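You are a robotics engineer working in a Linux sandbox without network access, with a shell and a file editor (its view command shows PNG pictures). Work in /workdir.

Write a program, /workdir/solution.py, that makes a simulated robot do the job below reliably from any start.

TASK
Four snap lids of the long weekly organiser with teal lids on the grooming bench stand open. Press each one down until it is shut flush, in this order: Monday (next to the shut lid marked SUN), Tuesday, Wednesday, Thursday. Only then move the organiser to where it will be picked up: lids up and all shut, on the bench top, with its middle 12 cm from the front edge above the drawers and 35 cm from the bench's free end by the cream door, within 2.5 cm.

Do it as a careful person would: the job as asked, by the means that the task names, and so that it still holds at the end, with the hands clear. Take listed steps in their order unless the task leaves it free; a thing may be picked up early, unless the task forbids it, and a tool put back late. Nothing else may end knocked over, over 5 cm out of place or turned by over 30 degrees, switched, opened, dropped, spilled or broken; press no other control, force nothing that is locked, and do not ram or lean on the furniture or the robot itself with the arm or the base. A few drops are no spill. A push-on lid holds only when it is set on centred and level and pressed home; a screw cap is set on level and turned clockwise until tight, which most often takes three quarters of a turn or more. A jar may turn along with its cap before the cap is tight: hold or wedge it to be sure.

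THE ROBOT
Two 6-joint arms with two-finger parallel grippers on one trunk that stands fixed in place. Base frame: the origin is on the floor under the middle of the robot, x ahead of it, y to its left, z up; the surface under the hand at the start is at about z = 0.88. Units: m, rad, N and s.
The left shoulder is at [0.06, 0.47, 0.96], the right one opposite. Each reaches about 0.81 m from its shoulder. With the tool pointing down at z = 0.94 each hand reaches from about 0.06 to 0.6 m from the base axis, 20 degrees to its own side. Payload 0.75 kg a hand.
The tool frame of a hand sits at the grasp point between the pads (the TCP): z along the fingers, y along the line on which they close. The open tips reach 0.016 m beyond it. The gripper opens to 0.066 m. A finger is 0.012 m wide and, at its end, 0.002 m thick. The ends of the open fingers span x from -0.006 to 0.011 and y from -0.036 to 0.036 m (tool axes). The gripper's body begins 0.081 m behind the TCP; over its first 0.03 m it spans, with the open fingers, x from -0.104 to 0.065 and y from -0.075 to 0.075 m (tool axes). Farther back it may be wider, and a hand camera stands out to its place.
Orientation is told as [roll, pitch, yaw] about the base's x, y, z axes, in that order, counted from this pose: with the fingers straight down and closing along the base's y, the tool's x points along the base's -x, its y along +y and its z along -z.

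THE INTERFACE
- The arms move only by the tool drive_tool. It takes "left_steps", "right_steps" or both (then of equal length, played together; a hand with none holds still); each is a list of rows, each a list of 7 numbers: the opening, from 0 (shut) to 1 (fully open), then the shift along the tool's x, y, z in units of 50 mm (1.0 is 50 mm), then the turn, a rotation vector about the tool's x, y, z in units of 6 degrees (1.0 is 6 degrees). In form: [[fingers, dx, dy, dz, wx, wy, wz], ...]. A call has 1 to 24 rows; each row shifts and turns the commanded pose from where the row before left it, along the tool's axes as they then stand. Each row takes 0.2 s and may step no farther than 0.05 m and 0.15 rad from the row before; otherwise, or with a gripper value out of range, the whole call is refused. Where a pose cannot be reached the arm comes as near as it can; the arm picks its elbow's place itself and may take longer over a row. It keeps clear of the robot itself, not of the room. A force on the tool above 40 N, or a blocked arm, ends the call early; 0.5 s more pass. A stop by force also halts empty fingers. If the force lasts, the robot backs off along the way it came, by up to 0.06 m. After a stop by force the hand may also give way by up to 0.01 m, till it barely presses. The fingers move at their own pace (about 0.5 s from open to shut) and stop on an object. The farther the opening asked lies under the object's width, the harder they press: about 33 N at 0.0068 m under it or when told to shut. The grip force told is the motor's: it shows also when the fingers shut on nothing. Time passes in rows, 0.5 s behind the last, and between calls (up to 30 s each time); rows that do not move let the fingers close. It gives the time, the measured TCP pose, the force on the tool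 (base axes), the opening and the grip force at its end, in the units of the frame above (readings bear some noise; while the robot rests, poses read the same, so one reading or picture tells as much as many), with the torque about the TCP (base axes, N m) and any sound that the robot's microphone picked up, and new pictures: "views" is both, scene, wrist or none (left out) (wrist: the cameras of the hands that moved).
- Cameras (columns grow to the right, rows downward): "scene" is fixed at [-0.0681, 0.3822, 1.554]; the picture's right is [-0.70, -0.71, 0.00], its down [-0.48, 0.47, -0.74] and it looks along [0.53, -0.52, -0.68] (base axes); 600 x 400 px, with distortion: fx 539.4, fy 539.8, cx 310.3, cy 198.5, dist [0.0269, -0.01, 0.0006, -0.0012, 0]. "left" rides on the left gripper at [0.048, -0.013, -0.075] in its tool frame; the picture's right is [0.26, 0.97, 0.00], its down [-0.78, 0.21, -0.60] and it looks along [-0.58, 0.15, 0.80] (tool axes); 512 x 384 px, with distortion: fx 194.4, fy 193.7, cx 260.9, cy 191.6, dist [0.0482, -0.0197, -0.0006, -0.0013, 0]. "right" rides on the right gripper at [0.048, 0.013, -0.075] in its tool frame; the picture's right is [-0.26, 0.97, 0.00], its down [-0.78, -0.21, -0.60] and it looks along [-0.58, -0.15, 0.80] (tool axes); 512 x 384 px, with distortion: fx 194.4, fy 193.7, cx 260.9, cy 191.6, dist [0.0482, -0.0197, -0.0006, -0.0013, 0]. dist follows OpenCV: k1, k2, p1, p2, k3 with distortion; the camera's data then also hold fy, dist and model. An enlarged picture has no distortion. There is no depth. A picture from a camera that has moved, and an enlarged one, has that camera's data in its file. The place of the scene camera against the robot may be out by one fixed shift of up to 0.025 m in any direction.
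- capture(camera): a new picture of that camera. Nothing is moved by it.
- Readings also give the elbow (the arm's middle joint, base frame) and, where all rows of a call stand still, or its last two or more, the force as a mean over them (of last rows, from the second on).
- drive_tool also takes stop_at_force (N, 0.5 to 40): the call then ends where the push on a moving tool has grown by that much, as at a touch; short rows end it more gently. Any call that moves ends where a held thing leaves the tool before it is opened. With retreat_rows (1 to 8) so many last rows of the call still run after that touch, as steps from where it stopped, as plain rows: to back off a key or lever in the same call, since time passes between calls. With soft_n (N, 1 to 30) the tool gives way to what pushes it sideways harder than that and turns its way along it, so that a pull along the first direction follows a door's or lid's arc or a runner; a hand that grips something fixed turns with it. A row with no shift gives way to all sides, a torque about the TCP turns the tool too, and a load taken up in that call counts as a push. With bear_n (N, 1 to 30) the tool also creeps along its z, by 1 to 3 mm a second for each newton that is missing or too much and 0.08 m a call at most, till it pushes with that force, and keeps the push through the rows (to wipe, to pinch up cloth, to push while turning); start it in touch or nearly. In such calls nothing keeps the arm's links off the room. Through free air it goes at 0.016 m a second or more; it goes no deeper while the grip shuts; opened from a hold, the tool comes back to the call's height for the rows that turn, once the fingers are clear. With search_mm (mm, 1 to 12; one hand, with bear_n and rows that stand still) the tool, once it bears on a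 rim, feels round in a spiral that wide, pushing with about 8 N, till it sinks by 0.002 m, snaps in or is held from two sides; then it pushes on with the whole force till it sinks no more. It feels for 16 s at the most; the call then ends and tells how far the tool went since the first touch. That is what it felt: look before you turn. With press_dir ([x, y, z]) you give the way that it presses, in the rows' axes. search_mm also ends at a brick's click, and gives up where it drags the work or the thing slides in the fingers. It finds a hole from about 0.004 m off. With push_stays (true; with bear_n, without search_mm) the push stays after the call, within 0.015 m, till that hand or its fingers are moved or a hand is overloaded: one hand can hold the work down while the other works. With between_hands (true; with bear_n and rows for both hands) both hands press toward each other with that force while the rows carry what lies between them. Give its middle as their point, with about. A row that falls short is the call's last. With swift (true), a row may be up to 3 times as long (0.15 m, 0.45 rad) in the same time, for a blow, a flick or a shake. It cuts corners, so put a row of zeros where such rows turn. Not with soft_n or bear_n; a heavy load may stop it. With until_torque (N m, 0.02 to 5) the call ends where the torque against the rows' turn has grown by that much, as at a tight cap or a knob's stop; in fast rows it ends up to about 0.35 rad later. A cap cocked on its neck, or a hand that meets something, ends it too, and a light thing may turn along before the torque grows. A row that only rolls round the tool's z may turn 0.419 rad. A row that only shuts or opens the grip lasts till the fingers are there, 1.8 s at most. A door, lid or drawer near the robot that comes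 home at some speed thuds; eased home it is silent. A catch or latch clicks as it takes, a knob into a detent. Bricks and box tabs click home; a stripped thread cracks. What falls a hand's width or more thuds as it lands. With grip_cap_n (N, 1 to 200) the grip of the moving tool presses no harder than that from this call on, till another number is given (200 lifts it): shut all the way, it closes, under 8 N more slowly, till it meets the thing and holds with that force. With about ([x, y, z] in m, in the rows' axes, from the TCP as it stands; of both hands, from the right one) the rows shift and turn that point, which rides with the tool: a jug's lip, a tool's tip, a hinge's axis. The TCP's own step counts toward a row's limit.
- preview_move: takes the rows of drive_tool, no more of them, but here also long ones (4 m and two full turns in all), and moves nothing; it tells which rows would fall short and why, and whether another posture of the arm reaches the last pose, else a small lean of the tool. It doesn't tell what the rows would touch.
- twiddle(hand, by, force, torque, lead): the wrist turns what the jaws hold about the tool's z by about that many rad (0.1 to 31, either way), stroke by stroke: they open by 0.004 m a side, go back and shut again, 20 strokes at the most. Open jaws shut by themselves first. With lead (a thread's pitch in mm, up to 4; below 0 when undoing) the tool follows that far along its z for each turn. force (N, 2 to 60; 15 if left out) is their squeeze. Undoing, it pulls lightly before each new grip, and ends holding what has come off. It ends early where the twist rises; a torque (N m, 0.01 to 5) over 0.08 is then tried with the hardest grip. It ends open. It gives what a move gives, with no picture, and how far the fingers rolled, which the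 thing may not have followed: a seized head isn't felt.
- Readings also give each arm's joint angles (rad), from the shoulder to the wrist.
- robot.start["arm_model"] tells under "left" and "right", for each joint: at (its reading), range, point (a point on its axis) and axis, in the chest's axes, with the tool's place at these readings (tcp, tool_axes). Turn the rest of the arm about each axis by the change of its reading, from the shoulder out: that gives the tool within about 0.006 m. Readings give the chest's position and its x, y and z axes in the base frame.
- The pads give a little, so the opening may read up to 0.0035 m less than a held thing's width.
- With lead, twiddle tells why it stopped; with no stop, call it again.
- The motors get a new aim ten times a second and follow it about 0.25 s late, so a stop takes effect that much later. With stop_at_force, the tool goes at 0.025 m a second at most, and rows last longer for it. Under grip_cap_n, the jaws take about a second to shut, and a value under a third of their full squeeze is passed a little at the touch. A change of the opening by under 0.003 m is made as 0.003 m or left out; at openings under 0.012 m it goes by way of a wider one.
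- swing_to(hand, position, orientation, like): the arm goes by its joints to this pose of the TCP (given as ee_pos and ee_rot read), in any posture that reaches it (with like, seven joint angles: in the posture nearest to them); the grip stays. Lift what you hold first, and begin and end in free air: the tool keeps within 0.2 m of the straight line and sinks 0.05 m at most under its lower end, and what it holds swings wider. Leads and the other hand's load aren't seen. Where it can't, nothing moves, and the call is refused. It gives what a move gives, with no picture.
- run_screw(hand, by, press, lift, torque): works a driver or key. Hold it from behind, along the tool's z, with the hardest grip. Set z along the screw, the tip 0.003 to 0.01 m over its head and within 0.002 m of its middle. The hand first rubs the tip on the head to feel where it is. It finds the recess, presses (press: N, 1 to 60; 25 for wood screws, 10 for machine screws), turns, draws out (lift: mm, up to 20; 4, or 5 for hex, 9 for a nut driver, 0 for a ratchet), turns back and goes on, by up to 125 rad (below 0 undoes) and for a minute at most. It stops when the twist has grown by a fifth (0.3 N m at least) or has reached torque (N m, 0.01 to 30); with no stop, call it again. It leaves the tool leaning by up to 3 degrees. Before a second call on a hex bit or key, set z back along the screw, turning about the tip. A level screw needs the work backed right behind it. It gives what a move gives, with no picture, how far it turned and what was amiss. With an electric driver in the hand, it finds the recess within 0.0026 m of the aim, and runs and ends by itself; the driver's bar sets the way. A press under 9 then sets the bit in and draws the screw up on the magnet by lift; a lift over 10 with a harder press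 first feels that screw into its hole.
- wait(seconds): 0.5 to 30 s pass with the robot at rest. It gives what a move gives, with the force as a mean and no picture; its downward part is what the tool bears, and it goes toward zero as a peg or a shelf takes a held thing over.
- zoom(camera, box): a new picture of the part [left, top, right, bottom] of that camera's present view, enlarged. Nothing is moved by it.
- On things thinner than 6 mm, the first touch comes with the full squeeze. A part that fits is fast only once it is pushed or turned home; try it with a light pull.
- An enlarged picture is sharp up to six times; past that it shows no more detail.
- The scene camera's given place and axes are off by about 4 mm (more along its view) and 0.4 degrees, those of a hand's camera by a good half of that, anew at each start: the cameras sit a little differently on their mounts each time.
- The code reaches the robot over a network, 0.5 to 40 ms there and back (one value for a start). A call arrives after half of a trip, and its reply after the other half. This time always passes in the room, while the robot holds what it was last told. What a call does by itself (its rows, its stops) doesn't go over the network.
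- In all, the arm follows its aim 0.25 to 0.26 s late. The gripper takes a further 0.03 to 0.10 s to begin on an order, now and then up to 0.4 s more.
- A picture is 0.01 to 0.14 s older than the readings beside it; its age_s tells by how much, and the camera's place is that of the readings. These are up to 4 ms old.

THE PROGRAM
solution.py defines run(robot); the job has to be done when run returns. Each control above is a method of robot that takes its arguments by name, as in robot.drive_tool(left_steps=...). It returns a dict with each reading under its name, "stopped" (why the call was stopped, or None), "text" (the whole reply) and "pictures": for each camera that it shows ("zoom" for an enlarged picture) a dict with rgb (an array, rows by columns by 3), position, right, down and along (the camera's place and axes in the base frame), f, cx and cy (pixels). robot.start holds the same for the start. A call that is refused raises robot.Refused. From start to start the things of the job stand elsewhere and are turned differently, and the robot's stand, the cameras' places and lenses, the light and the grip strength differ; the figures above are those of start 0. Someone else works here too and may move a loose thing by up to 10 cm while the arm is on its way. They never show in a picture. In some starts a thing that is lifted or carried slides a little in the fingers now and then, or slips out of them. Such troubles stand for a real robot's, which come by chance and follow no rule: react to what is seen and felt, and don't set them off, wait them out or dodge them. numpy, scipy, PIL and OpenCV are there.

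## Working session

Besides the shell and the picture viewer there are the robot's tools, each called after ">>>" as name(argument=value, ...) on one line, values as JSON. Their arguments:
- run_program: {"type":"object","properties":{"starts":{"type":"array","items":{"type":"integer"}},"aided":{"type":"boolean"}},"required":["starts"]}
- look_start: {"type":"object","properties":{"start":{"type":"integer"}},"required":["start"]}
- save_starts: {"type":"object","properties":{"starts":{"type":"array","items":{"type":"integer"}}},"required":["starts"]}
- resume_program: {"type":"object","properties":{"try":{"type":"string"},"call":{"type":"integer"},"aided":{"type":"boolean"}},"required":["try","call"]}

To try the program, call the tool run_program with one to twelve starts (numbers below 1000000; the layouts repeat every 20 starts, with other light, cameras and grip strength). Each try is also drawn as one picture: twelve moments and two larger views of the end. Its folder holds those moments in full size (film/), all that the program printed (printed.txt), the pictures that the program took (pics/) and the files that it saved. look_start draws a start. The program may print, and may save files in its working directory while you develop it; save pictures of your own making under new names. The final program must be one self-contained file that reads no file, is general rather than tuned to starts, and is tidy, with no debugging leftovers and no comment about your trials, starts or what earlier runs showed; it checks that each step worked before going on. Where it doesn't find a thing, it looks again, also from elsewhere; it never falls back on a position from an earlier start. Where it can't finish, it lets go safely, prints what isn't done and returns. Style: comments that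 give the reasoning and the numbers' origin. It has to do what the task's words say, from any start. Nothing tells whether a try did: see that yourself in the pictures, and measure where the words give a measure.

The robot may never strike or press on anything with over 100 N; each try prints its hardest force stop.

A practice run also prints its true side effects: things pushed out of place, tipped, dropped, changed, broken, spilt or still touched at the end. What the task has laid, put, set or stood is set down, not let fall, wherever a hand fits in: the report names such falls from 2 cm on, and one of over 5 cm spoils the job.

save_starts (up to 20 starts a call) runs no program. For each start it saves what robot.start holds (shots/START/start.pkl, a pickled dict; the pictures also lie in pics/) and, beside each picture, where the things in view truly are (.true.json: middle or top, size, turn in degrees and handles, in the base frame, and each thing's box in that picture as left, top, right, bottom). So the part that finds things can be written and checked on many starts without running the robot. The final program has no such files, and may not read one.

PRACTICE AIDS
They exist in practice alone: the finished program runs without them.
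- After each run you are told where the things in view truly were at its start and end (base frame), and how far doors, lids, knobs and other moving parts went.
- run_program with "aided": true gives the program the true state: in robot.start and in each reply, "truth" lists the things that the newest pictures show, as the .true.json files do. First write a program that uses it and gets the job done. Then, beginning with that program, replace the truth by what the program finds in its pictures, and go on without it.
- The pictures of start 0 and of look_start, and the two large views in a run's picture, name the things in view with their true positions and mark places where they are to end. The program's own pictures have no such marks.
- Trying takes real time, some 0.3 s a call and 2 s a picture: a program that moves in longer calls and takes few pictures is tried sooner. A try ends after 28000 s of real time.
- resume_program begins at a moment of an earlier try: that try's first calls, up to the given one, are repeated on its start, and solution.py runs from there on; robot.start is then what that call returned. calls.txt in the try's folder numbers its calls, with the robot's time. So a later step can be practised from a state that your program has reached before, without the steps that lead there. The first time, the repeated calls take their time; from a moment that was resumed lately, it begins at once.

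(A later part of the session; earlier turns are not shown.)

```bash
        out, side, top = np.moveaxis(local, -1, 0)
        return self.point(HINGE + np.stack([top * sin - out * cos, side + PITCH * (3 - day), out * sin + top * cos], -1))

    def by_hinge(self, day, ahead, up):
        """A point in a lid's mid-plane, so far in front of its hinge and over it."""
        return self.point(HINGE + [-ahead, PITCH * (3 - day), up])


class View:
    """One picture, in which the organiser and the bench's corner can be measured."""

    def __init__(self, picture, arm=None):
        self.axes = squared_up([picture["right"], picture["down"], picture["along"]])
        self.eye = np.array(picture["position"], float)
        self.focal = np.array([picture["f"], picture.get("fy", picture["f"])], float)
        self.centre = np.array([picture["cx"], picture["cy"]], float)
        self.dist = np.array(picture.get("dist", np.zeros(5)), float)
        # A hand reads up to 6 degrees and some mm wrong; the scene camera 0.4 degrees and 25 mm.
        self.pivot, self.skew = (arm.tip, arm.skew) if arm else (self.eye, np.zeros(3))
        self.tilt_sd, self.height_sd = (np.radians(3), 0.01) if arm else (np.radians(0.4), 0.02)
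        self.free = np.ones(picture["rgb"].shape[:2], np.uint8)
        if arm:
            self.blank_fingers(arm)

        # The bench is the palest large thing in view: it sets white, whatever the light and cast.
        image = cv2.GaussianBlur(picture["rgb"].astype(np.float32), (0, 0), 0.7)
        grey = image.mean(2)
        pale = (grey >= np.percentile(grey, 75)) & (np.ptp(image, axis=2) < 0.3 * grey)
        white = np.median(image[pale], 0) if pale.any() else np.float32(255)
        red, green, blue = np.moveaxis(image / white, 2, 0)
        self.light = (red + green + blue) / 3
        self.teal = np.minimum(green, 1.1 * blue) - red
        # The lids have under half as much red as green; the cabinets and the toothbrush have more.
        self.lid_pixels = (self.teal > 0.33 * green + 0.04) & (blue < 1.3 * green) & (self.free > 0)
        plain = (self.teal < 0.08) & (self.light > 0.3) & (self.free > 0)  # dark may be an arm in front
        self.vote = (self.lid_pixels - 0.7 * plain).astype(np.float32)

    def blank_fingers(self, arm):
        for side in (-1, 1):
            own = [(x, side * (arm.opening / 2 + y), z) for z, xs, thick in FINGER for x in xs for y in (0, thick)]
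            pixels = self.project(arm.tcp_now + np.array(own) @ arm.rot_read.T, np.zeros(3))
            cv2.fillConvexPoly(self.free, cv2.convexHull(pixels.astype(np.int32)), 0)
        self.free = cv2.erode(self.free, np.ones((9, 9), np.uint8))

    def project(self, points, skew):
        cam = (self.pivot + (points - self.pivot) @ turn(skew) - self.eye) @ self.axes.T
        x, y = np.moveaxis(cam[..., :2] / np.maximum(cam[..., 2:], 0.005), -1, 0)
        r2 = np.minimum(x * x + y * y, 2.9)  # the lens model holds only out to the picture's corners
        k1, k2, p1, p2, k3 = self.dist
        gain = 1 + r2 * (k1 + r2 * (k2 + r2 * k3))
        bent = [x * gain + 2 * p1 * x * y + p2 * (r2 + 2 * x * x), y * gain + 2 * p2 * x * y + p1 * (r2 + 2 * y * y)]
        return np.stack(bent, -1) * self.focal + self.centre

    def on_level(self, pixels, z):
        """Where the downward rays through these pixels meet the level z."""
        normal = ((pixels - self.centre) / self.focal).astype(np.float32)
        flat = cv2.undistortPoints(normal[:, None], np.eye(3), self.dist)[:, 0]
        rays = np.c_[flat, np.ones(len(flat))] @ self.axes @ turn(self.skew).T
        rays = rays[rays[:, 2] < -0.15]
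        eye = self.pivot + turn(self.skew) @ (self.eye - self.pivot)
        return eye + rays * ((z - eye[2]) / rays[:, 2:])

    @staticmethod
    def sample(image, pixels):
        return ndimage.map_coordinates(image, [pixels[..., 1], pixels[..., 0]], order=1, cval=0)

    def lid_shapes(self, box):
        return self.project(np.array([box.on_lid(day, LID_CORNERS) for day in range(7)]), box.skew)

    def paint(self, shapes):
        canvas = np.zeros_like(self.free)
        for shape in np.clip(shapes, -3000, 3000):
            cv2.fillConvexPoly(canvas, cv2.convexHull((shape * 16).astype(np.int32)), 1, shift=4)
        return canvas

    def overlap(self, box):
        """Teal pixels that the model's lids cover, less plain ones."""
        canvas = self.paint(self.lid_shapes(box))
        return cv2.mean(self.vote, canvas)[0] * cv2.countNonZero(canvas)

    def guesses(self, lids):
        """Rough poses from the largest teal patches within the arms' range, either way round."""
        count, labels = cv2.connectedComponents(cv2.dilate(self.lid_pixels.astype(np.uint8), np.ones((13, 13))))
        patches = []
        for label in range(1, count):
            pixels = np.argwhere((labels == label) & self.lid_pixels)[:, ::-1]
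            points = self.on_level(pixels, BENCH_Z + HINGE[2])[:, :2] if len(pixels) > 60 else []
            if len(points) > 60 and np.linalg.norm(np.median(points, 0) - [0.4, 0]) < 0.6:
                patches.append(points)
        patches.sort(key=len, reverse=True)
        near = [patch for patch in patches[:4] if np.linalg.norm(patch.mean(0) - patches[0].mean(0)) < 0.2]
        for points in patches[:2] + ([np.vstack(near)] if len(near) > 1 else []):
            middle, size, angle = cv2.minAreaRect(points.astype(np.float32))
            yaw = np.radians(angle) + (np.pi / 2 if size[0] > size[1] else 0)
            for flip in (0, np.pi):
                yield Organiser([*middle, BENCH_Z], wrapped(yaw + flip), lids, self.skew)

    def climb(self, box):
        """Hill-climb the overlap. The first step is one lid wide, to get out of a fit one lid off."""
        score = self.overlap(box)
        for step in PITCH / np.array([1, 2, 4, 8, 16]):
            for _ in range(6):
                ways = [box.axes[:, 0], box.axes[:, 1]]
                if step < 0.01:
                    ways.append((box.place - self.eye) / np.linalg.norm(box.place - self.eye))
                tries = [box.shifted(sign * step * way) for way in ways for sign in (-1, 1)]
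                tries += [box.shifted(angle=sign * step * 8) for sign in (-1, 1)]
                scores = [self.overlap(one) for one in tries]
                if max(scores) <= score:
                    break
                box, score = tries[int(np.argmax(scores))], max(scores)
        return box, score

    def swing_lids(self, box):
        """Give a lid another angle where that fits better by an eighth of a lid's area."""
        margin = cv2.countNonZero(self.paint(self.lid_shapes(box))) / 7 / 8
        for day in range(7):
            angles, scores = np.r_[box.lids[day], np.radians(np.arange(0, 121, 5))], []
            for angle in angles:
                box.lids[day] = angle
                scores.append(self.overlap(box))
            scores[0] += margin
            box.lids[day] = angles[int(np.argmax(scores))]

    def outline(self, box):
        """Points on the model's outline that are in view: lid, place on it, pixel, outward normal."""
        shapes, found = self.lid_shapes(box), []
        for day, shape in enumerate(shapes):
            hull = cv2.convexHull(shape.astype(np.float32), returnPoints=False)[:, 0]
            for i, j in zip(hull, np.roll(hull, 1)):
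                length = np.linalg.norm(shape[j] - shape[i])
                if length > 5:
                    normal = (shape[j] - shape[i])[::-1] * [1, -1] / length
                    normal *= np.sign(normal @ (shape[i] - shape.mean(0)))
                    for part in np.linspace(0.15, 0.85, int(np.clip(length / 4, 3, 12))):
                        found.append([day, *(LID_CORNERS[i] * (1 - part) + LID_CORNERS[j] * part), *normal])
        found = np.reshape(found, (-1, 6))
        days, local, normals = found[:, 0].astype(int), found[:, 1:4], found[:, 4:]
        pixels = self.project(box.on_lid(days, local), box.skew)
        lids = cv2.morphologyEx(self.paint(shapes), cv2.MORPH_CLOSE, np.ones((5, 5)))
        keep = np.all([self.sample(lids, pixels + out * normals) == 0 for out in (2.5, 6)]
                      + [self.sample(self.free, pixels + out * normals) > 0 for out in (-4, 4)], 0)
        return days[keep], local[keep], pixels[keep], normals[keep]

    def edges(self, pixels, normals, reach):
        """Where the teal ends along each normal, within reach pixels, and whether it does."""
        steps = np.arange(-reach - 1.5, reach + 1.6, 0.5)
        lines = pixels[:, None] + steps[None, :, None] * normals[:, None]
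        teal, steps = self.sample(self.teal, lines), steps[3:-3]
        drop = (teal[:, :-6] - teal[:, 6:]) * (self.sample(self.free, lines)[:, 6:] > 0)
        drop = ndimage.gaussian_filter1d(drop, 1, axis=1)
        best = np.argmax(drop * (1 - 0.4 * np.abs(steps) / reach), 1)
        peak = drop[np.arange(len(best)), best]
        weight = (np.abs(np.arange(len(steps)) - best[:, None]) <= 3) * np.maximum(drop - 0.6 * peak[:, None], 0)
        return pixels + ((weight @ steps) / (weight.sum(1) + 1e-9))[:, None] * normals, peak > 0.04

    def refine(self, box, lid_sd, tilt_sd=None):
        """Fit pose, camera tilt and lid angles to the outline. None if the picture doesn't bear it out."""
        def pack(one):
            return np.r_[one.place, one.yaw, one.skew[:2], one.lids]

        def unpack(v):
            return Organiser(v[:3], v[3], v[6:], [v[4], v[5], self.skew[2]])

        def misfit(v):
            one = unpack(v)
            off = ((self.project(one.on_lid(days, local), one.skew) - seen) * normals).sum(1)
            return np.r_[off * found, (v - prior) / spread]

        prior = pack(Organiser([*box.place[:2], BENCH_Z], box.yaw, box.lids, self.skew))
        spread = np.r_[1, 1, self.height_sd, 10, np.full(2, tilt_sd or self.tilt_sd), np.full(7, lid_sd)]
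        for reach in (10, 6, 4, 3):
            days, local, pixels, normals = self.outline(box)
            if len(days) < 25:
                return None
            seen, found = self.edges(pixels, normals, reach)
            fit = optimize.least_squares(misfit, pack(box), loss="soft_l1", f_scale=reach / 6, max_nfev=15,
                                         x_scale=np.r_[np.full(3, 0.1), np.ones(10)])
            box = unpack(fit.x)
        box.support = np.sum(found & (np.abs(fit.fun[:len(days)]) < 1.5))
        upright = abs(box.place[2] - BENCH_Z) < 0.035 and np.linalg.norm(box.skew[:2]) < np.radians(13)
        return box if upright and box.support >= max(25, 0.7 * len(days)) else None

    def find(self, last=None, with_lids=False):
        """The organiser, wherever it is in this picture, or None."""
        lids = LIDS_AS_LEFT if last is None else last.lids
        starts = list(self.guesses(lids))
        if last is not None:
            if lids.max() < 0.3:  # all shut, it looks the same either way round
                starts = [start for start in starts if np.cos(start.yaw - last.yaw) > 0]
            starts.append(Organiser(last.place, last.yaw, lids, self.skew))
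        if not starts:
            return None
        rough, _ = max(map(self.climb, starts), key=lambda result: result[1])
        box = self.refine(rough, lid_sd=0.003)
        if with_lids:
            box = box or rough
            self.swing_lids(box)
            box = self.refine(box, lid_sd=np.where(np.isin(range(7), TO_SHUT), 0.03, 0.003))
        return box

    def bench_corner(self, box):
        """The corner of the front edge and the free end, and the bench's heading, or None.

        The picture is redrawn on the bench's level, which the organiser gives. Both edges are
        steps from the pale top to something darker, square to each other; every corner in
        front of the organiser and to its left is scored by the steps along its two edges.
        """
        cell, best = 0.002, None
        xs, ys = np.arange(-0.42, 0.16, cell), np.arange(-0.26, 0.56, cell)
        grid = np.stack([*np.meshgrid(xs, ys, indexing="ij"), np.zeros((len(xs), len(ys)))], -1)
        allowed = (grid[..., 0] < -0.03) & (grid[..., 1] > 0.04)
        for yaw in np.radians(np.arange(-16, 16.1, 1)):
            pixels = self.project(box.place + grid @ about("z", yaw).T, box.skew).astype(np.float32)
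            light = cv2.remap(self.light, pixels, None, cv2.INTER_LINEAR)
            seen = cv2.erode(cv2.remap(self.free, pixels, None, cv2.INTER_NEAREST), np.ones((5, 5)))
            evidence = []
            for axis, inward in ((0, 2), (1, -2)):
                inside, outside = np.roll(light, -inward, axis), np.roll(light, inward, axis)
                step = np.clip(1 - outside / (inside + 1e-6), 0, 1) * (inside > 0.5)
                evidence.append(seen * cell * (np.tanh(step / 0.25) - 0.35))
            front, end = np.cumsum(evidence[0], 1), np.cumsum(evidence[1][::-1], 0)[::-1]
            score = np.where(allowed & (front > 0.02) & (end > 0.02), front + end, 0)  # 4 cm of each at least
            at = np.unravel_index(np.argmax(score), score.shape)
            if score[at] > (best[0] if best else 0.08):
                best = score[at], box.place + about("z", yaw) @ grid[at], yaw
        return best and best[1:]


class Job:
    def __init__(self, robot):
        self.robot = robot
        self.left, self.right = Arm(robot, "left"), Arm(robot, "right")
        self.arm = None        # the one that is at work
        self.box = None        # the latest estimate of the organiser
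        self.calibrated = None  # the arm and tool axes for which the heading's skew is known
        self.shut, self.placed = set(), False

    # ----- looking -----

    def use(self, arm):
        (self.right if arm is self.left else self.left).park()
        self.arm = arm

    def search(self):
        """Find the organiser anew: by the scene camera with the arms aside, then by each hand's."""
        for arm in (self.arm, self.left, self.right):
            if arm:
                arm.park()
        self.calibrated = None
        box = View(self.robot.capture(camera="scene")["pictures"]["scene"]).find(self.box)
        for x, y in itertools.product((0.30, 0.22), (-0.12, 0.12, -0.35, 0.3)):
            if box:
                break
            arm = self.left if y > 0 else self.right
            self.use(arm)
            arm.fingers = 0.0
            arm.travel(np.array([x, y, BENCH_Z + 0.2]), about("y", -0.45) @ DOWN)
            arm.hold(views="wrist")
            box = View(arm.reply["pictures"][arm.side], arm).find(self.box, with_lids=True)
        if not box:
            raise GiveUp("the organiser is not to be seen standing on the bench")
        self.box = box

    def look(self, arm, tip, rot, with_lids=False):
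        """Measure the organiser from this pose. The view, or None if it had to be searched for.

        One hand's picture cannot tell a turned hand from a turned organiser. So for each new
        attitude of the hand, the heading is taken from the scene camera, or, if that is blocked
        and the organiser has stayed put, from the last look.
        """
        self.use(arm)
        arm.travel(tip, rot)
        known = self.calibrated and self.calibrated[0] is arm and np.linalg.norm(turn_of(self.calibrated[1].T @ rot)) < 0.2
        arm.hold(views="wrist" if known else "both")
        pictures = arm.reply["pictures"]
        view = View(pictures[arm.side], arm)
        box = view.find(self.box, with_lids)
        if box and not known:
            reference = View(pictures["scene"]).find(box) or self.box
            error = wrapped(reference.yaw - box.yaw)
            if np.linalg.norm((reference.place - box.place)[:2]) < 0.05 and abs(error + arm.skew[2]) < np.radians(13):
                swing = about("z", error)
                box = Organiser(arm.tip + swing @ (box.place - arm.tip), reference.yaw, box.lids,
                                turn_of(swing @ turn(box.skew)))
                self.calibrated = arm, rot
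            else:
                box = None
        if not box:
            self.search()
            return None
        self.box, arm.skew = box, box.skew
        return view

    def settle(self, plan, slack, with_lids=False):
        """Look from plan()'s pose until that pose lies within slack of where the look was taken."""
        for _ in range(7):
            arm, tip, rot = plan()
            if self.look(arm, tip, rot, with_lids):
                arm_now, tip, rot = plan()
                turned = np.linalg.norm(turn_of(turn(arm.skew) @ arm.rot_read @ rot.T))
                if arm_now is arm and np.linalg.norm(tip - arm.tip) < slack and turned < 0.2:
                    return arm, rot
        raise GiveUp("the organiser cannot be pinned down")

    # ----- the lids -----

    def lid_stance(self, day):
        """The arm, the place to look from and the tool axes for shutting this lid.

        The shut fingers are a wedge of about 22 degrees a side. Leaning it 30 degrees over the
        organiser's front keeps it off the next open lid and adds reach. It may lean more, or
        sideways (best over the shut lids on Sunday's side), where the arms need that.
        """
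        box, options = self.box, []
        for arm, lean, side in itertools.product((self.left, self.right), range(20, 56, 5), (0, 10, 20, -8)):
            rot = box.axes @ about("x", np.radians(-side)) @ about("y", np.radians(-lean)) @ DOWN
            # From here the organiser fills the half of the picture that the fingers leave free.
            lookout = box.by_hinge(day, 0.025, 0) - rot @ [0.035, 0, 0.10]
            cost = abs(lean - 30) + (0.5 * side if side >= 0 else -1.5 * side) + (0 if arm is self.arm else 6)
            options.append((cost, arm, lookout, rot))
        best = (np.inf,)
        for cost, arm, lookout, rot in sorted(options, key=lambda option: option[0]):
            if cost < best[0]:
                cost += arm.strain([(tip, rot) for tip in (lookout, box.by_hinge(day, -0.012, 0.07))])
                best = min(best, (cost, arm, lookout, rot), key=lambda option: option[0])
        if best[0] == np.inf:
            raise GiveUp(f"neither hand reaches {DAYS[day]}'s lid")
        best[1].fingers = 0.0
        return best[1:]

    def fold(self, arm, rot, day):
        """Bring the fingertips in behind the lid and fold it down along an arc about its hinge."""
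        def arc(radius, angle):
            return self.box.by_hinge(day, radius * np.cos(angle), radius * np.sin(angle) + 0.002)

        # Start about 12 mm behind the lid and so high that only the wedge's narrow end passes its neighbour.
        angle = self.box.lids[day]
        behind = arc(0.042 + 0.02 * max(0, np.arccos(-rot[2, 2]) - 0.52), angle + 0.52)
        if not arm.move([np.r_[behind[:2], self.box.by_hinge(day, 0, 0.07)[2]]], rot):
            return False
        # A last look before the touch: the organiser may have been moved meanwhile.
        arm.hold(views="wrist")
        near = View(arm.reply["pictures"][arm.side], arm).refine(self.box, lid_sd=0.003, tilt_sd=0.003)
        if angle > 0.8 and (not near or np.linalg.norm(near.place - self.box.place) > 0.012):
            return False
        self.near = near
        # The tips end 38 mm from the hinge: near the catch, but inside the front wall, so it doesn't tip.
        path = [arc(0.036, a) for a in np.arange(angle, 0.35, -0.25)] + [arc(0.038, 0.3)]
        return (arm.move(behind, rot, step=0.01) and arm.move(path, rot, step=0.008)
                and arm.move(arc(0.038, 0), rot, step=0.005, free=False))

    def press(self, arm, clicks):
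        """Press until the catch clicks. The soft arm adds about 3 N for each 4 mm of aim."""
        spot = arm.tip
        for _ in range(14):
            if arm.clicks > clicks or arm.force[2] > 36:
                break
            place, rot, _ = arm.forward(arm.aim)
            drift = np.r_[(arm.tip - spot)[:2], 0]  # the arm yields outward and would drag the organiser
            if not arm.send([arm.inverse(place - 0.004 * UP - 0.7 * drift, rot, arm.aim)]):
                break

    def shut_lid(self, day):
        clicked, pressed = False, 0
        for _ in range(8):
            arm, rot = self.settle(lambda: self.lid_stance(day), 0.02, with_lids=True)
            if self.box.lids[day] < FLUSH and (clicked or pressed > 1):
                self.shut.add(day)
                print(f"{DAYS[day]} is shut")
                return
            clicks = arm.clicks
            if self.fold(arm, rot, day):
                self.press(arm, clicks)
                clicked, pressed = arm.clicks > clicks, pressed + 1
                self.box.lids[day] = 0.0
            arm.rise(0.11)
        raise GiveUp(f"{DAYS[day]}'s lid does not stay shut")

    # ----- the carry -----

    @staticmethod
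    def straddling(arm, yaw, lean):
        """Tool axes with the fingers across the organiser, leaning from the arm's side, camera uppermost."""
        return about("z", yaw) @ about("x", -arm.sign * np.radians(lean)) @ about("z", arm.sign * np.pi / 2) @ DOWN

    def find_goal(self):
        """Measure the goal and the bench's heading from a view of the organiser and both edges.

        At 45 degrees' lean the right hand's camera looks down and a little toward the free end,
        and sees the organiser between the open fingers.
        """
        arm, rot = self.right, self.straddling(self.right, 0, 45)
        for ahead, left, height in ((-0.02, 0.03, 0.25), (-0.02, 0.1, 0.25), (-0.05, 0.06, 0.28), (0, 0, 0.21)) * 2:
            tip = self.box.place + [ahead, left, height] + rot @ (TIP - CAMERA)
            for _ in range(15):
                if arm.strain([(tip, rot)]) > 12:
                    tip = tip - [0.004, 0.015, 0]
            arm.fingers = 1.0
            view = self.look(arm, tip, rot)
            corner = view and view.bench_corner(self.box)
            if corner:
                return corner[0] + about("z", corner[1]) @ [FROM_FRONT_EDGE, -FROM_FREE_END, 0], corner[1]
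        raise GiveUp("the bench's front edge and free end are not to be seen")

    def grip_stance(self, goal, heading):
        """Arm, grip point (organiser's axes), lean and drop-off place; short of the goal only if need be.

        A lean of 20 degrees gives the camera a good view; past 30 the gripper's body nears the bench.
        """
        box, best = self.box, (np.inf,)
        for share, arm, lean, off in itertools.product((1, 0.7, 0.4), (self.right, self.left), (20, 25, 30), (0, 0.025)):
            cost = 200 * (1 - share) + 0.4 * (lean - 20) + 500 * off + (0 if arm is self.arm else 6)
            if cost < best[0]:
                grip, drop = GRIP_POINT + [0, arm.sign * off, 0], box.place + share * (goal - box.place)
                ends = ((box.point(grip), box.yaw), (drop + about("z", heading) @ grip, heading))
                cost += arm.strain([(tip + 0.06 * UP, self.straddling(arm, yaw, lean)) for tip, yaw in ends])
                best = min(best, (cost, arm, grip, lean, drop), key=lambda option: option[0])
        if best[0] == np.inf:
            raise GiveUp("neither hand reaches the organiser")
        return best[1:]

    def carry(self, goal, heading):
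        """One try at carrying the organiser, 12 mm over the bench so that a slip does no harm."""
        def hover():
            arm, grip, lean, _ = self.grip_stance(goal, heading)
            arm.fingers = 1.0
            return arm, self.box.point(grip) + 0.06 * UP, self.straddling(arm, self.box.yaw, lean)

        def holding():
            return GRIP_OPENING[0] < arm.opening < GRIP_OPENING[1]

        # The open fingers clear it by 8 mm a side.
        arm, rot = self.settle(hover, 0.006)
        _, grip, lean, drop = self.grip_stance(goal, heading)
        tip = self.box.point(grip)
        down = (arm.move(tip + 0.035 * UP, rot, step=0.008) and arm.move(tip, rot, step=0.005, free=False)
                and arm.tip[2] < tip[2] + 0.007)
        if down:
            arm.fingers = 0.0
            arm.hold(7, grip_cap_n=15)  # ample for so light a box, gentle on its plastic
        if down and holding():
            end, end_rot = drop + about("z", heading) @ grip, self.straddling(arm, heading, lean)
            end[2] = tip[2]
            # First toward the front edge, away from the things behind it, then along the edge.
            inward = about("z", heading)[:, 0]
            bend = tip + inward * ((end - tip) @ inward)
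            for place, axes, step in ((tip, rot, 0.004), (bend, end_rot, 0.008), (end, end_rot, 0.01)):
                if not (arm.move(place + 0.012 * UP, axes, step=step) and holding()):
                    break
            if holding():
                arm.move(np.r_[arm.tip[:2], tip[2] - 0.001], turn(arm.skew) @ arm.rot_read, step=0.003, free=False)
            self.box = Organiser(self.box.place + np.r_[(arm.tip - tip)[:2], 0], heading, self.box.lids)
            self.calibrated = None
        self.let_go(arm)

    @staticmethod
    def let_go(arm):
        arm.fingers = 1.0
        arm.hold(4)
        arm.rise(0.07)

    # ----- the whole job -----

    def work(self):
        self.box = View(self.robot.start["pictures"]["scene"]).find()
        if not self.box:
            self.search()
        for day in TO_SHUT:
            self.shut_lid(day)
        goal, heading = self.find_goal()
        for _ in range(6):
            self.carry(goal, heading)
            # Seen from the front, a lid that is not flush shows as a step in the row.
            self.settle(lambda: self.lid_stance(3), 0.03, with_lids=True)
            for day in np.flatnonzero(self.box.lids > FLUSH):
                self.shut.discard(day)
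                self.shut_lid(day)
            miss = np.linalg.norm((self.box.place - goal)[:2])
            self.placed = miss < TOLERANCE / 2  # the other half is for the error of measuring
            if self.placed:
                print(f"the organiser stands {1000 * miss:.0f} mm from its place, all lids shut")
                return
        raise GiveUp("the organiser does not come to stand at its place")

    def undone(self):
        lids = [f"shutting {DAYS[day]}" for day in TO_SHUT if day not in self.shut]
        return ", ".join(lids + ([] if self.placed else ["moving the organiser"])) or "nothing"


def run(robot):
    job = Job(robot)
    try:
        job.work()
    except (GiveUp, robot.Refused) as trouble:
        print(f"stopped: {trouble}; not done: {job.undone()}")
    try:
        if job.arm:
            if job.arm.fingers == 0 and job.arm.opening > GRIP_OPENING[0]:
                job.let_go(job.arm)
            job.arm.park()
    except (GiveUp, robot.Refused) as trouble:
        print(f"the hand is not parked: {trouble}")
E
cat > dev.py <<'E'

# ---- dev harness ----
import pickle as _pk
np.set_printoptions(linewidth=200,suppress=True)
_LOG=[]; _T={}
def _tr(r):
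    for x in r.get('truth') or []: _T[x['name']]=x
def _true():
    o=_T.get('pill organiser')
    if not o: return None
    return Organiser(np.array(o['centre'])-[0,0,0.011],np.radians(o['yaw']+90),np.radians([_T.get(f'pill organiser {d.lower()} lid',{}).get('now',0) for d in DAYS]))
def _cmp(b):
    t=_true()
    if b is None: return 'None'
    s=f"skew {np.degrees(b.skew).round(1)} lids {np.degrees(b.lids).round(1)} n{getattr(b,'support','')}"
    if t: s=f"d {((b.place-t.place)*1e3).round(1)} {np.degrees(b.yaw-t.yaw):.1f} "+s+f" TRUE {t.place.round(3)} {np.degrees(t.yaw):.0f} tilt {_T['pill organiser']['tilt']} {np.degrees(t.lids).round(1)[1:5]}"
    else: s=f"{b.place.round(3)} {np.degrees(b.yaw):.1f} "+s
    return s
_read=Arm.read
def _rd(s,r):
    _read(s,r); _tr(r); _LOG.append((s.side,r,s.skew.copy()))
    ex=[l for l in r['text'].split('\n') if not l.startswith(('left_','right_','chest','time_s','left joints','right joints','pictures'))]
    if ex or r['stopped']: print('      !',r['time_s'],r['stopped'],ex,s.force)
Arm.read=_rd
_mv=Arm.move
def _m(s,tips,rot,**k):
    ok=_mv(s,tips,rot,**k); print(f"    mv {s.side[0]} t{s.reply['time_s']} {np.atleast_2d(tips)[-1].round(3)} err {((s.tip-np.atleast_2d(tips)[-1])*1e3).round(1)} F {s.force} op {s.opening}",'' if ok else 'FAIL'); return ok
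Arm.move=_m
_lk=Job.look
def _l(s,arm,tip,rot,*a,**k):
    v=_lk(s,arm,tip,rot,*a,**k); print(f"LOOK {arm.side[0]} t{arm.reply['time_s']} lean {np.degrees(np.arccos(-rot[2,2])):.0f}",_cmp(s.box),'' if v else 'SEARCHED'); return v
Job.look=_l
_rf=View.refine
def _r(s,box,lid_sd,tilt_sd=None):
    b=_rf(s,box,lid_sd,tilt_sd)
    if tilt_sd: print('  NEAR',b and (((b.place-box.place)*1e3).round(1),b.support),'|',_cmp(b)[:30])
    return b
View.refine=_r
_pr=Job.press
def _p(s,arm,c):
    t0=arm.tip; n=len(_LOG); _pr(s,arm,c); print('  PRESS steps',len(_LOG)-n,'F',arm.force,'drift',((arm.tip-t0)*1e3).round(1),'click',arm.clicks>c,'tip',((arm.tip-s.box.place)*1e3).round(1))
Job.press=_p
_fg=Job.find_goal
def _f(s):
    g=_fg(s); print('GOAL',g[0].round(4),np.degrees(g[1]).round(1)); return g
Job.find_goal=_f
_run=run
def run(robot):
    try: _run(robot)
    finally: _pk.dump(_LOG,open('log.pkl','wb'))
E
cat main.py dev.py > solution.py; python3 -c "import solution"
```

```text
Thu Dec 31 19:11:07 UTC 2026
```

>>> run_program(starts=[0], aided=true)

```text
start 0: the program ran to its end; ended at 120 s after 85 calls; force stops 0; side effects: none; picture: runs/009_start0/film.png
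truly, at the start (base frame, m): pill organiser monday lid middle [0.416, 0.144, 0.928], turned to 75.0 degrees (shut 0.0, open 120.0); pill organiser tuesday lid middle [0.416, 0.112, 0.928], turned to 75.0 degrees (shut 0.0, open 120.0); pill organiser wednesday lid middle [0.416, 0.08, 0.928], turned to 75.0 degrees (shut 0.0, open 120.0); pill organiser thursday lid middle [0.416, 0.048, 0.928], turned to 75.0 degrees (shut 0.0, open 120.0); pill organiser middle [0.399, 0.08, 0.891], turned -90.0 degrees; grooming bench top [0.55, -0.968, 0.88], turned 180.0 degrees; pill organiser sunday lid middle [0.396, 0.176, 0.904], turned to -0.0 degrees (shut 0.0, open 120.0); pill organiser saturday lid middle [0.396, -0.016, 0.904], turned to -0.0 degrees (shut 0.0, open 120.0); pill organiser friday lid middle [0.396, 0.016, 0.904], turned to -0.0 degrees (shut 0.0, open 120.0); night guard middle [0.555, 0.061, 0.886], turned -160.0 degrees; electric toothbrush button middle [0.603, -0.025, 0.978], slid to -0.0 (shut 0.0, open 0.003); toothbrush head middle [0.616, -0.025, 1.073], turned -90.0 degrees; battery tester test button middle [0.556, -0.152, 0.899], slid to -0.0 (shut 0.0, open 0.003); dental drawer middle [0.445, -0.055, 0.752], slid to 0.0 (shut 0.0, open 0.39); electric toothbrush middle [0.62, -0.025, 0.966], turned -90.0 degrees; battery tester middle [0.58, -0.13, 0.894], turned -90.0 degrees
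truly, at the end (base frame, m): pill organiser monday lid middle [0.378, -0.033, 0.904], turned to -0.0 degrees (shut 0.0, open 120.0); pill organiser tuesday lid middle [0.378, -0.065, 0.904], turned to -0.0 degrees (shut 0.0, open 120.0); pill organiser wednesday lid middle [0.379, -0.097, 0.904], turned to -0.0 degrees (shut 0.0, open 120.0); pill organiser thursday lid middle [0.379, -0.129, 0.904], turned to -0.0 degrees (shut 0.0, open 120.0); pill organiser middle [0.382, -0.097, 0.891], turned -90.0 degrees; grooming bench top [0.55, -0.968, 0.88], turned 180.0 degrees; yellow wax tablet middle [0.55, -0.54, 0.886], turned 180.0 degrees; pink wax tablet middle [0.55, -0.49, 0.886], turned 180.0 degrees; gel pot cap middle [0.54, -0.65, 0.898], turned -90.0 degrees; yellow wax tablet middle [0.55, -0.44, 0.886], turned 180.0 degrees; red gel pot middle [0.54, -0.65, 0.89], turned -90.0 degrees; pill organiser saturday lid middle [0.379, -0.193, 0.904], turned to -0.0 degrees (shut 0.0, open 120.0); green aa cell middle [0.55, -0.31, 0.887], turned 176.0 degrees; nails drawer middle [0.445, -0.663, 0.752], slid to 0.0 (shut 0.0, open 0.39); gel brush middle [0.55, -0.761, 0.884], turned -85.0 degrees; wax warmer dial middle [0.648, -0.472, 0.916], turned to 0.0 degrees (shut 0.0, open 180.0)
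truly, parts that move: pill organiser monday lid turns from 0 (shut) to 120 (open) degrees: 75 at the start, -0 to 75 on the way, -0 at the end; pill organiser tuesday lid turns from 0 (shut) to 120 (open) degrees: 75 at the start, -0 to 75 on the way, -0 at the end; pill organiser wednesday lid turns from 0 (shut) to 120 (open) degrees: 75 at the start, -0 to 75 on the way, -0 at the end; pill organiser thursday lid turns from 0 (shut) to 120 (open) degrees: 75 at the start, -0 to 75 on the way, -0 at the end; pill organiser sunday lid turns from 0 (shut) to 120 (open) degrees: -0 at the start, -0 to -0 on the way, -0 at the end; pill organiser saturday lid turns from 0 (shut) to 120 (open) degrees: -0 at the start, -0 to -0 on the way, -0 at the end; pill organiser friday lid turns from 0 (shut) to 120 (open) degrees: -0 at the start, -0 to -0 on the way, -0 at the end; electric toothbrush button slides from 0 (shut) to 3 (open) mm: -0 at the start, -0 to -0 on the way, -0 at the end
.9 -6.6] op 0.0 
LOOK l t68.6 lean 30 d [ 1.2  1.9 -1.8] -0.1 skew [ 4.  -4.4 -3.5] lids [ 0.   0.4  0.4  0.3  0.3  0.2 -0.1] n127 TRUE [0.4   0.077 0.88 ] -1 tilt 0 [-0. -0. -0. -0.] 
Thursday is shut
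    mv l t73.7 [0.28 0.52 1.08] err [ 0.9  0.5 -3. ] F [-9.  -2.9 -8.8] op 0.0 
    mv r t80.9 [0.373 0.112 1.032] err [-7.5  3.   7.8] F [-16.4 -21.8  -7.6] op 0.066 
LOOK r t81.7 lean 45 d [1.8 0.8 9.4] -0.2 skew [-2.  -3.1  1.1] lids [ 0.   0.4  0.4  0.3  0.3  0.2 -0.1] n TRUE [0.4   0.077 0.88 ] -1 tilt 0 [-0. -0. -0. -0.] 
GOAL [ 0.3778 -0.1002  0.8894] 0.0
    mv r t84.0 [0.399 0.078 0.956] err [ 2.1  0.3 -4.9] F [-18.4 -22.   -5.1] op 0.066 
LOOK r t84.7 lean 30 d [-2.2  3.   5.5] 0.0 skew [-1.5 -1.8  1.3] lids [ 0.1  0.4  0.4  0.3  0.3  0.3 -0.1] n TRUE [0.4   0.077 0.88 ] -1 tilt 0 [-0. -0. -0. -0.] 
    mv r t85.8 [0.395 0.08  0.953] err [-12.2   6.5 -10. ] F [19.7 26.4  3.8] op 0.066 
LOOK r t86.5 lean 30 d [-2.6  2.4  6. ] -0.1 skew [-1.8 -1.1  1.3] lids [ 0.1  0.4  0.4  0.3  0.3  0.3 -0.1] n137 TRUE [0.4   0.077 0.88 ] -1 tilt 0 [-0. -0. -0. -0.] 
    mv r t87.4 [0.382 0.086 0.953] err [ 0.9 -0.2  1.5] F [ 0.  -1.7 -8. ] op 0.066 
    mv r t88.2 [0.394 0.079 0.953] err [ 2.2 -2.1  1.2] F [19.4 25.9  2.8] op 0.066 
LOOK r t88.9 lean 30 d [-2.4  2.8  5.9] -0.1 skew [-1.6 -1.2  1.3] lids [ 0.1  0.4  0.4  0.3  0.3  0.3 -0.1] n147 TRUE [0.4   0.077 0.88 ] -1 tilt 0 [-0. -0. -0. -0.] 
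    mv r t90.4 [0.395 0.08  0.928] err [-5.   1.3  1.3] F [3.1 3.  6.4] op 0.066 
    mv r t92.5 [0.395 0.08  0.893] err [ 1.8 -0.3 -1.3] F [2.8 4.6 5.9] op 0.066 
    mv r t97.2 [0.395 0.08  0.905] err [-0.4  0.2  2.6] F [ -0.8  -0.7 -10. ] op 0.048 
    mv r t98.3 [0.375 0.08  0.905] err [-0.7  0.3 -0.7] F [17.4 21.9 -1.2] op 0.048 
    mv r t102.6 [ 0.375 -0.1    0.905] err [ 1.2 -1.   4.8] F [12.3 10.3 -2.3] op 0.0462 
    mv r t104.9 [ 0.376 -0.101  0.892] err [ 1.7  3.5 13. ] F [ 1.5  0.7 20. ] op 0.0473 
    mv r t107.9 [ 0.374 -0.102  0.95 ] err [0.5 0.2 3.9] F [ 0.4  0.2 -9.1] op 0.066 
    mv r t109.2 [ 0.375 -0.102  0.99 ] err [ 0.7 -0.8  2.2] F [-1.1  0.1 -8. ] op 0.0444 
    mv r t114.4 [ 0.358 -0.098  1.013] err [ 0.1 -0.2  4.6] F [ 6.   8.8 -2.4] op 0.0 
LOOK r t115.2 lean 30 d [-5.9 -0.3 -0. ] 0.2 skew [-2.5 -2.9 -0.1] lids [ 0.1  0.4  0.3  0.5  0.3  0.3 -0.1] n TRUE [ 0.382 -0.097  0.88 ] 0 tilt 0 [-0. -0. -0. -0.] 
the organiser stands 3 mm from its place, all lids shut
    mv r t119.9 [ 0.28 -0.52  1.08] err [-0.5 -3.4 -8.3] F [-9.   1.3 -7.3] op 0.0
```

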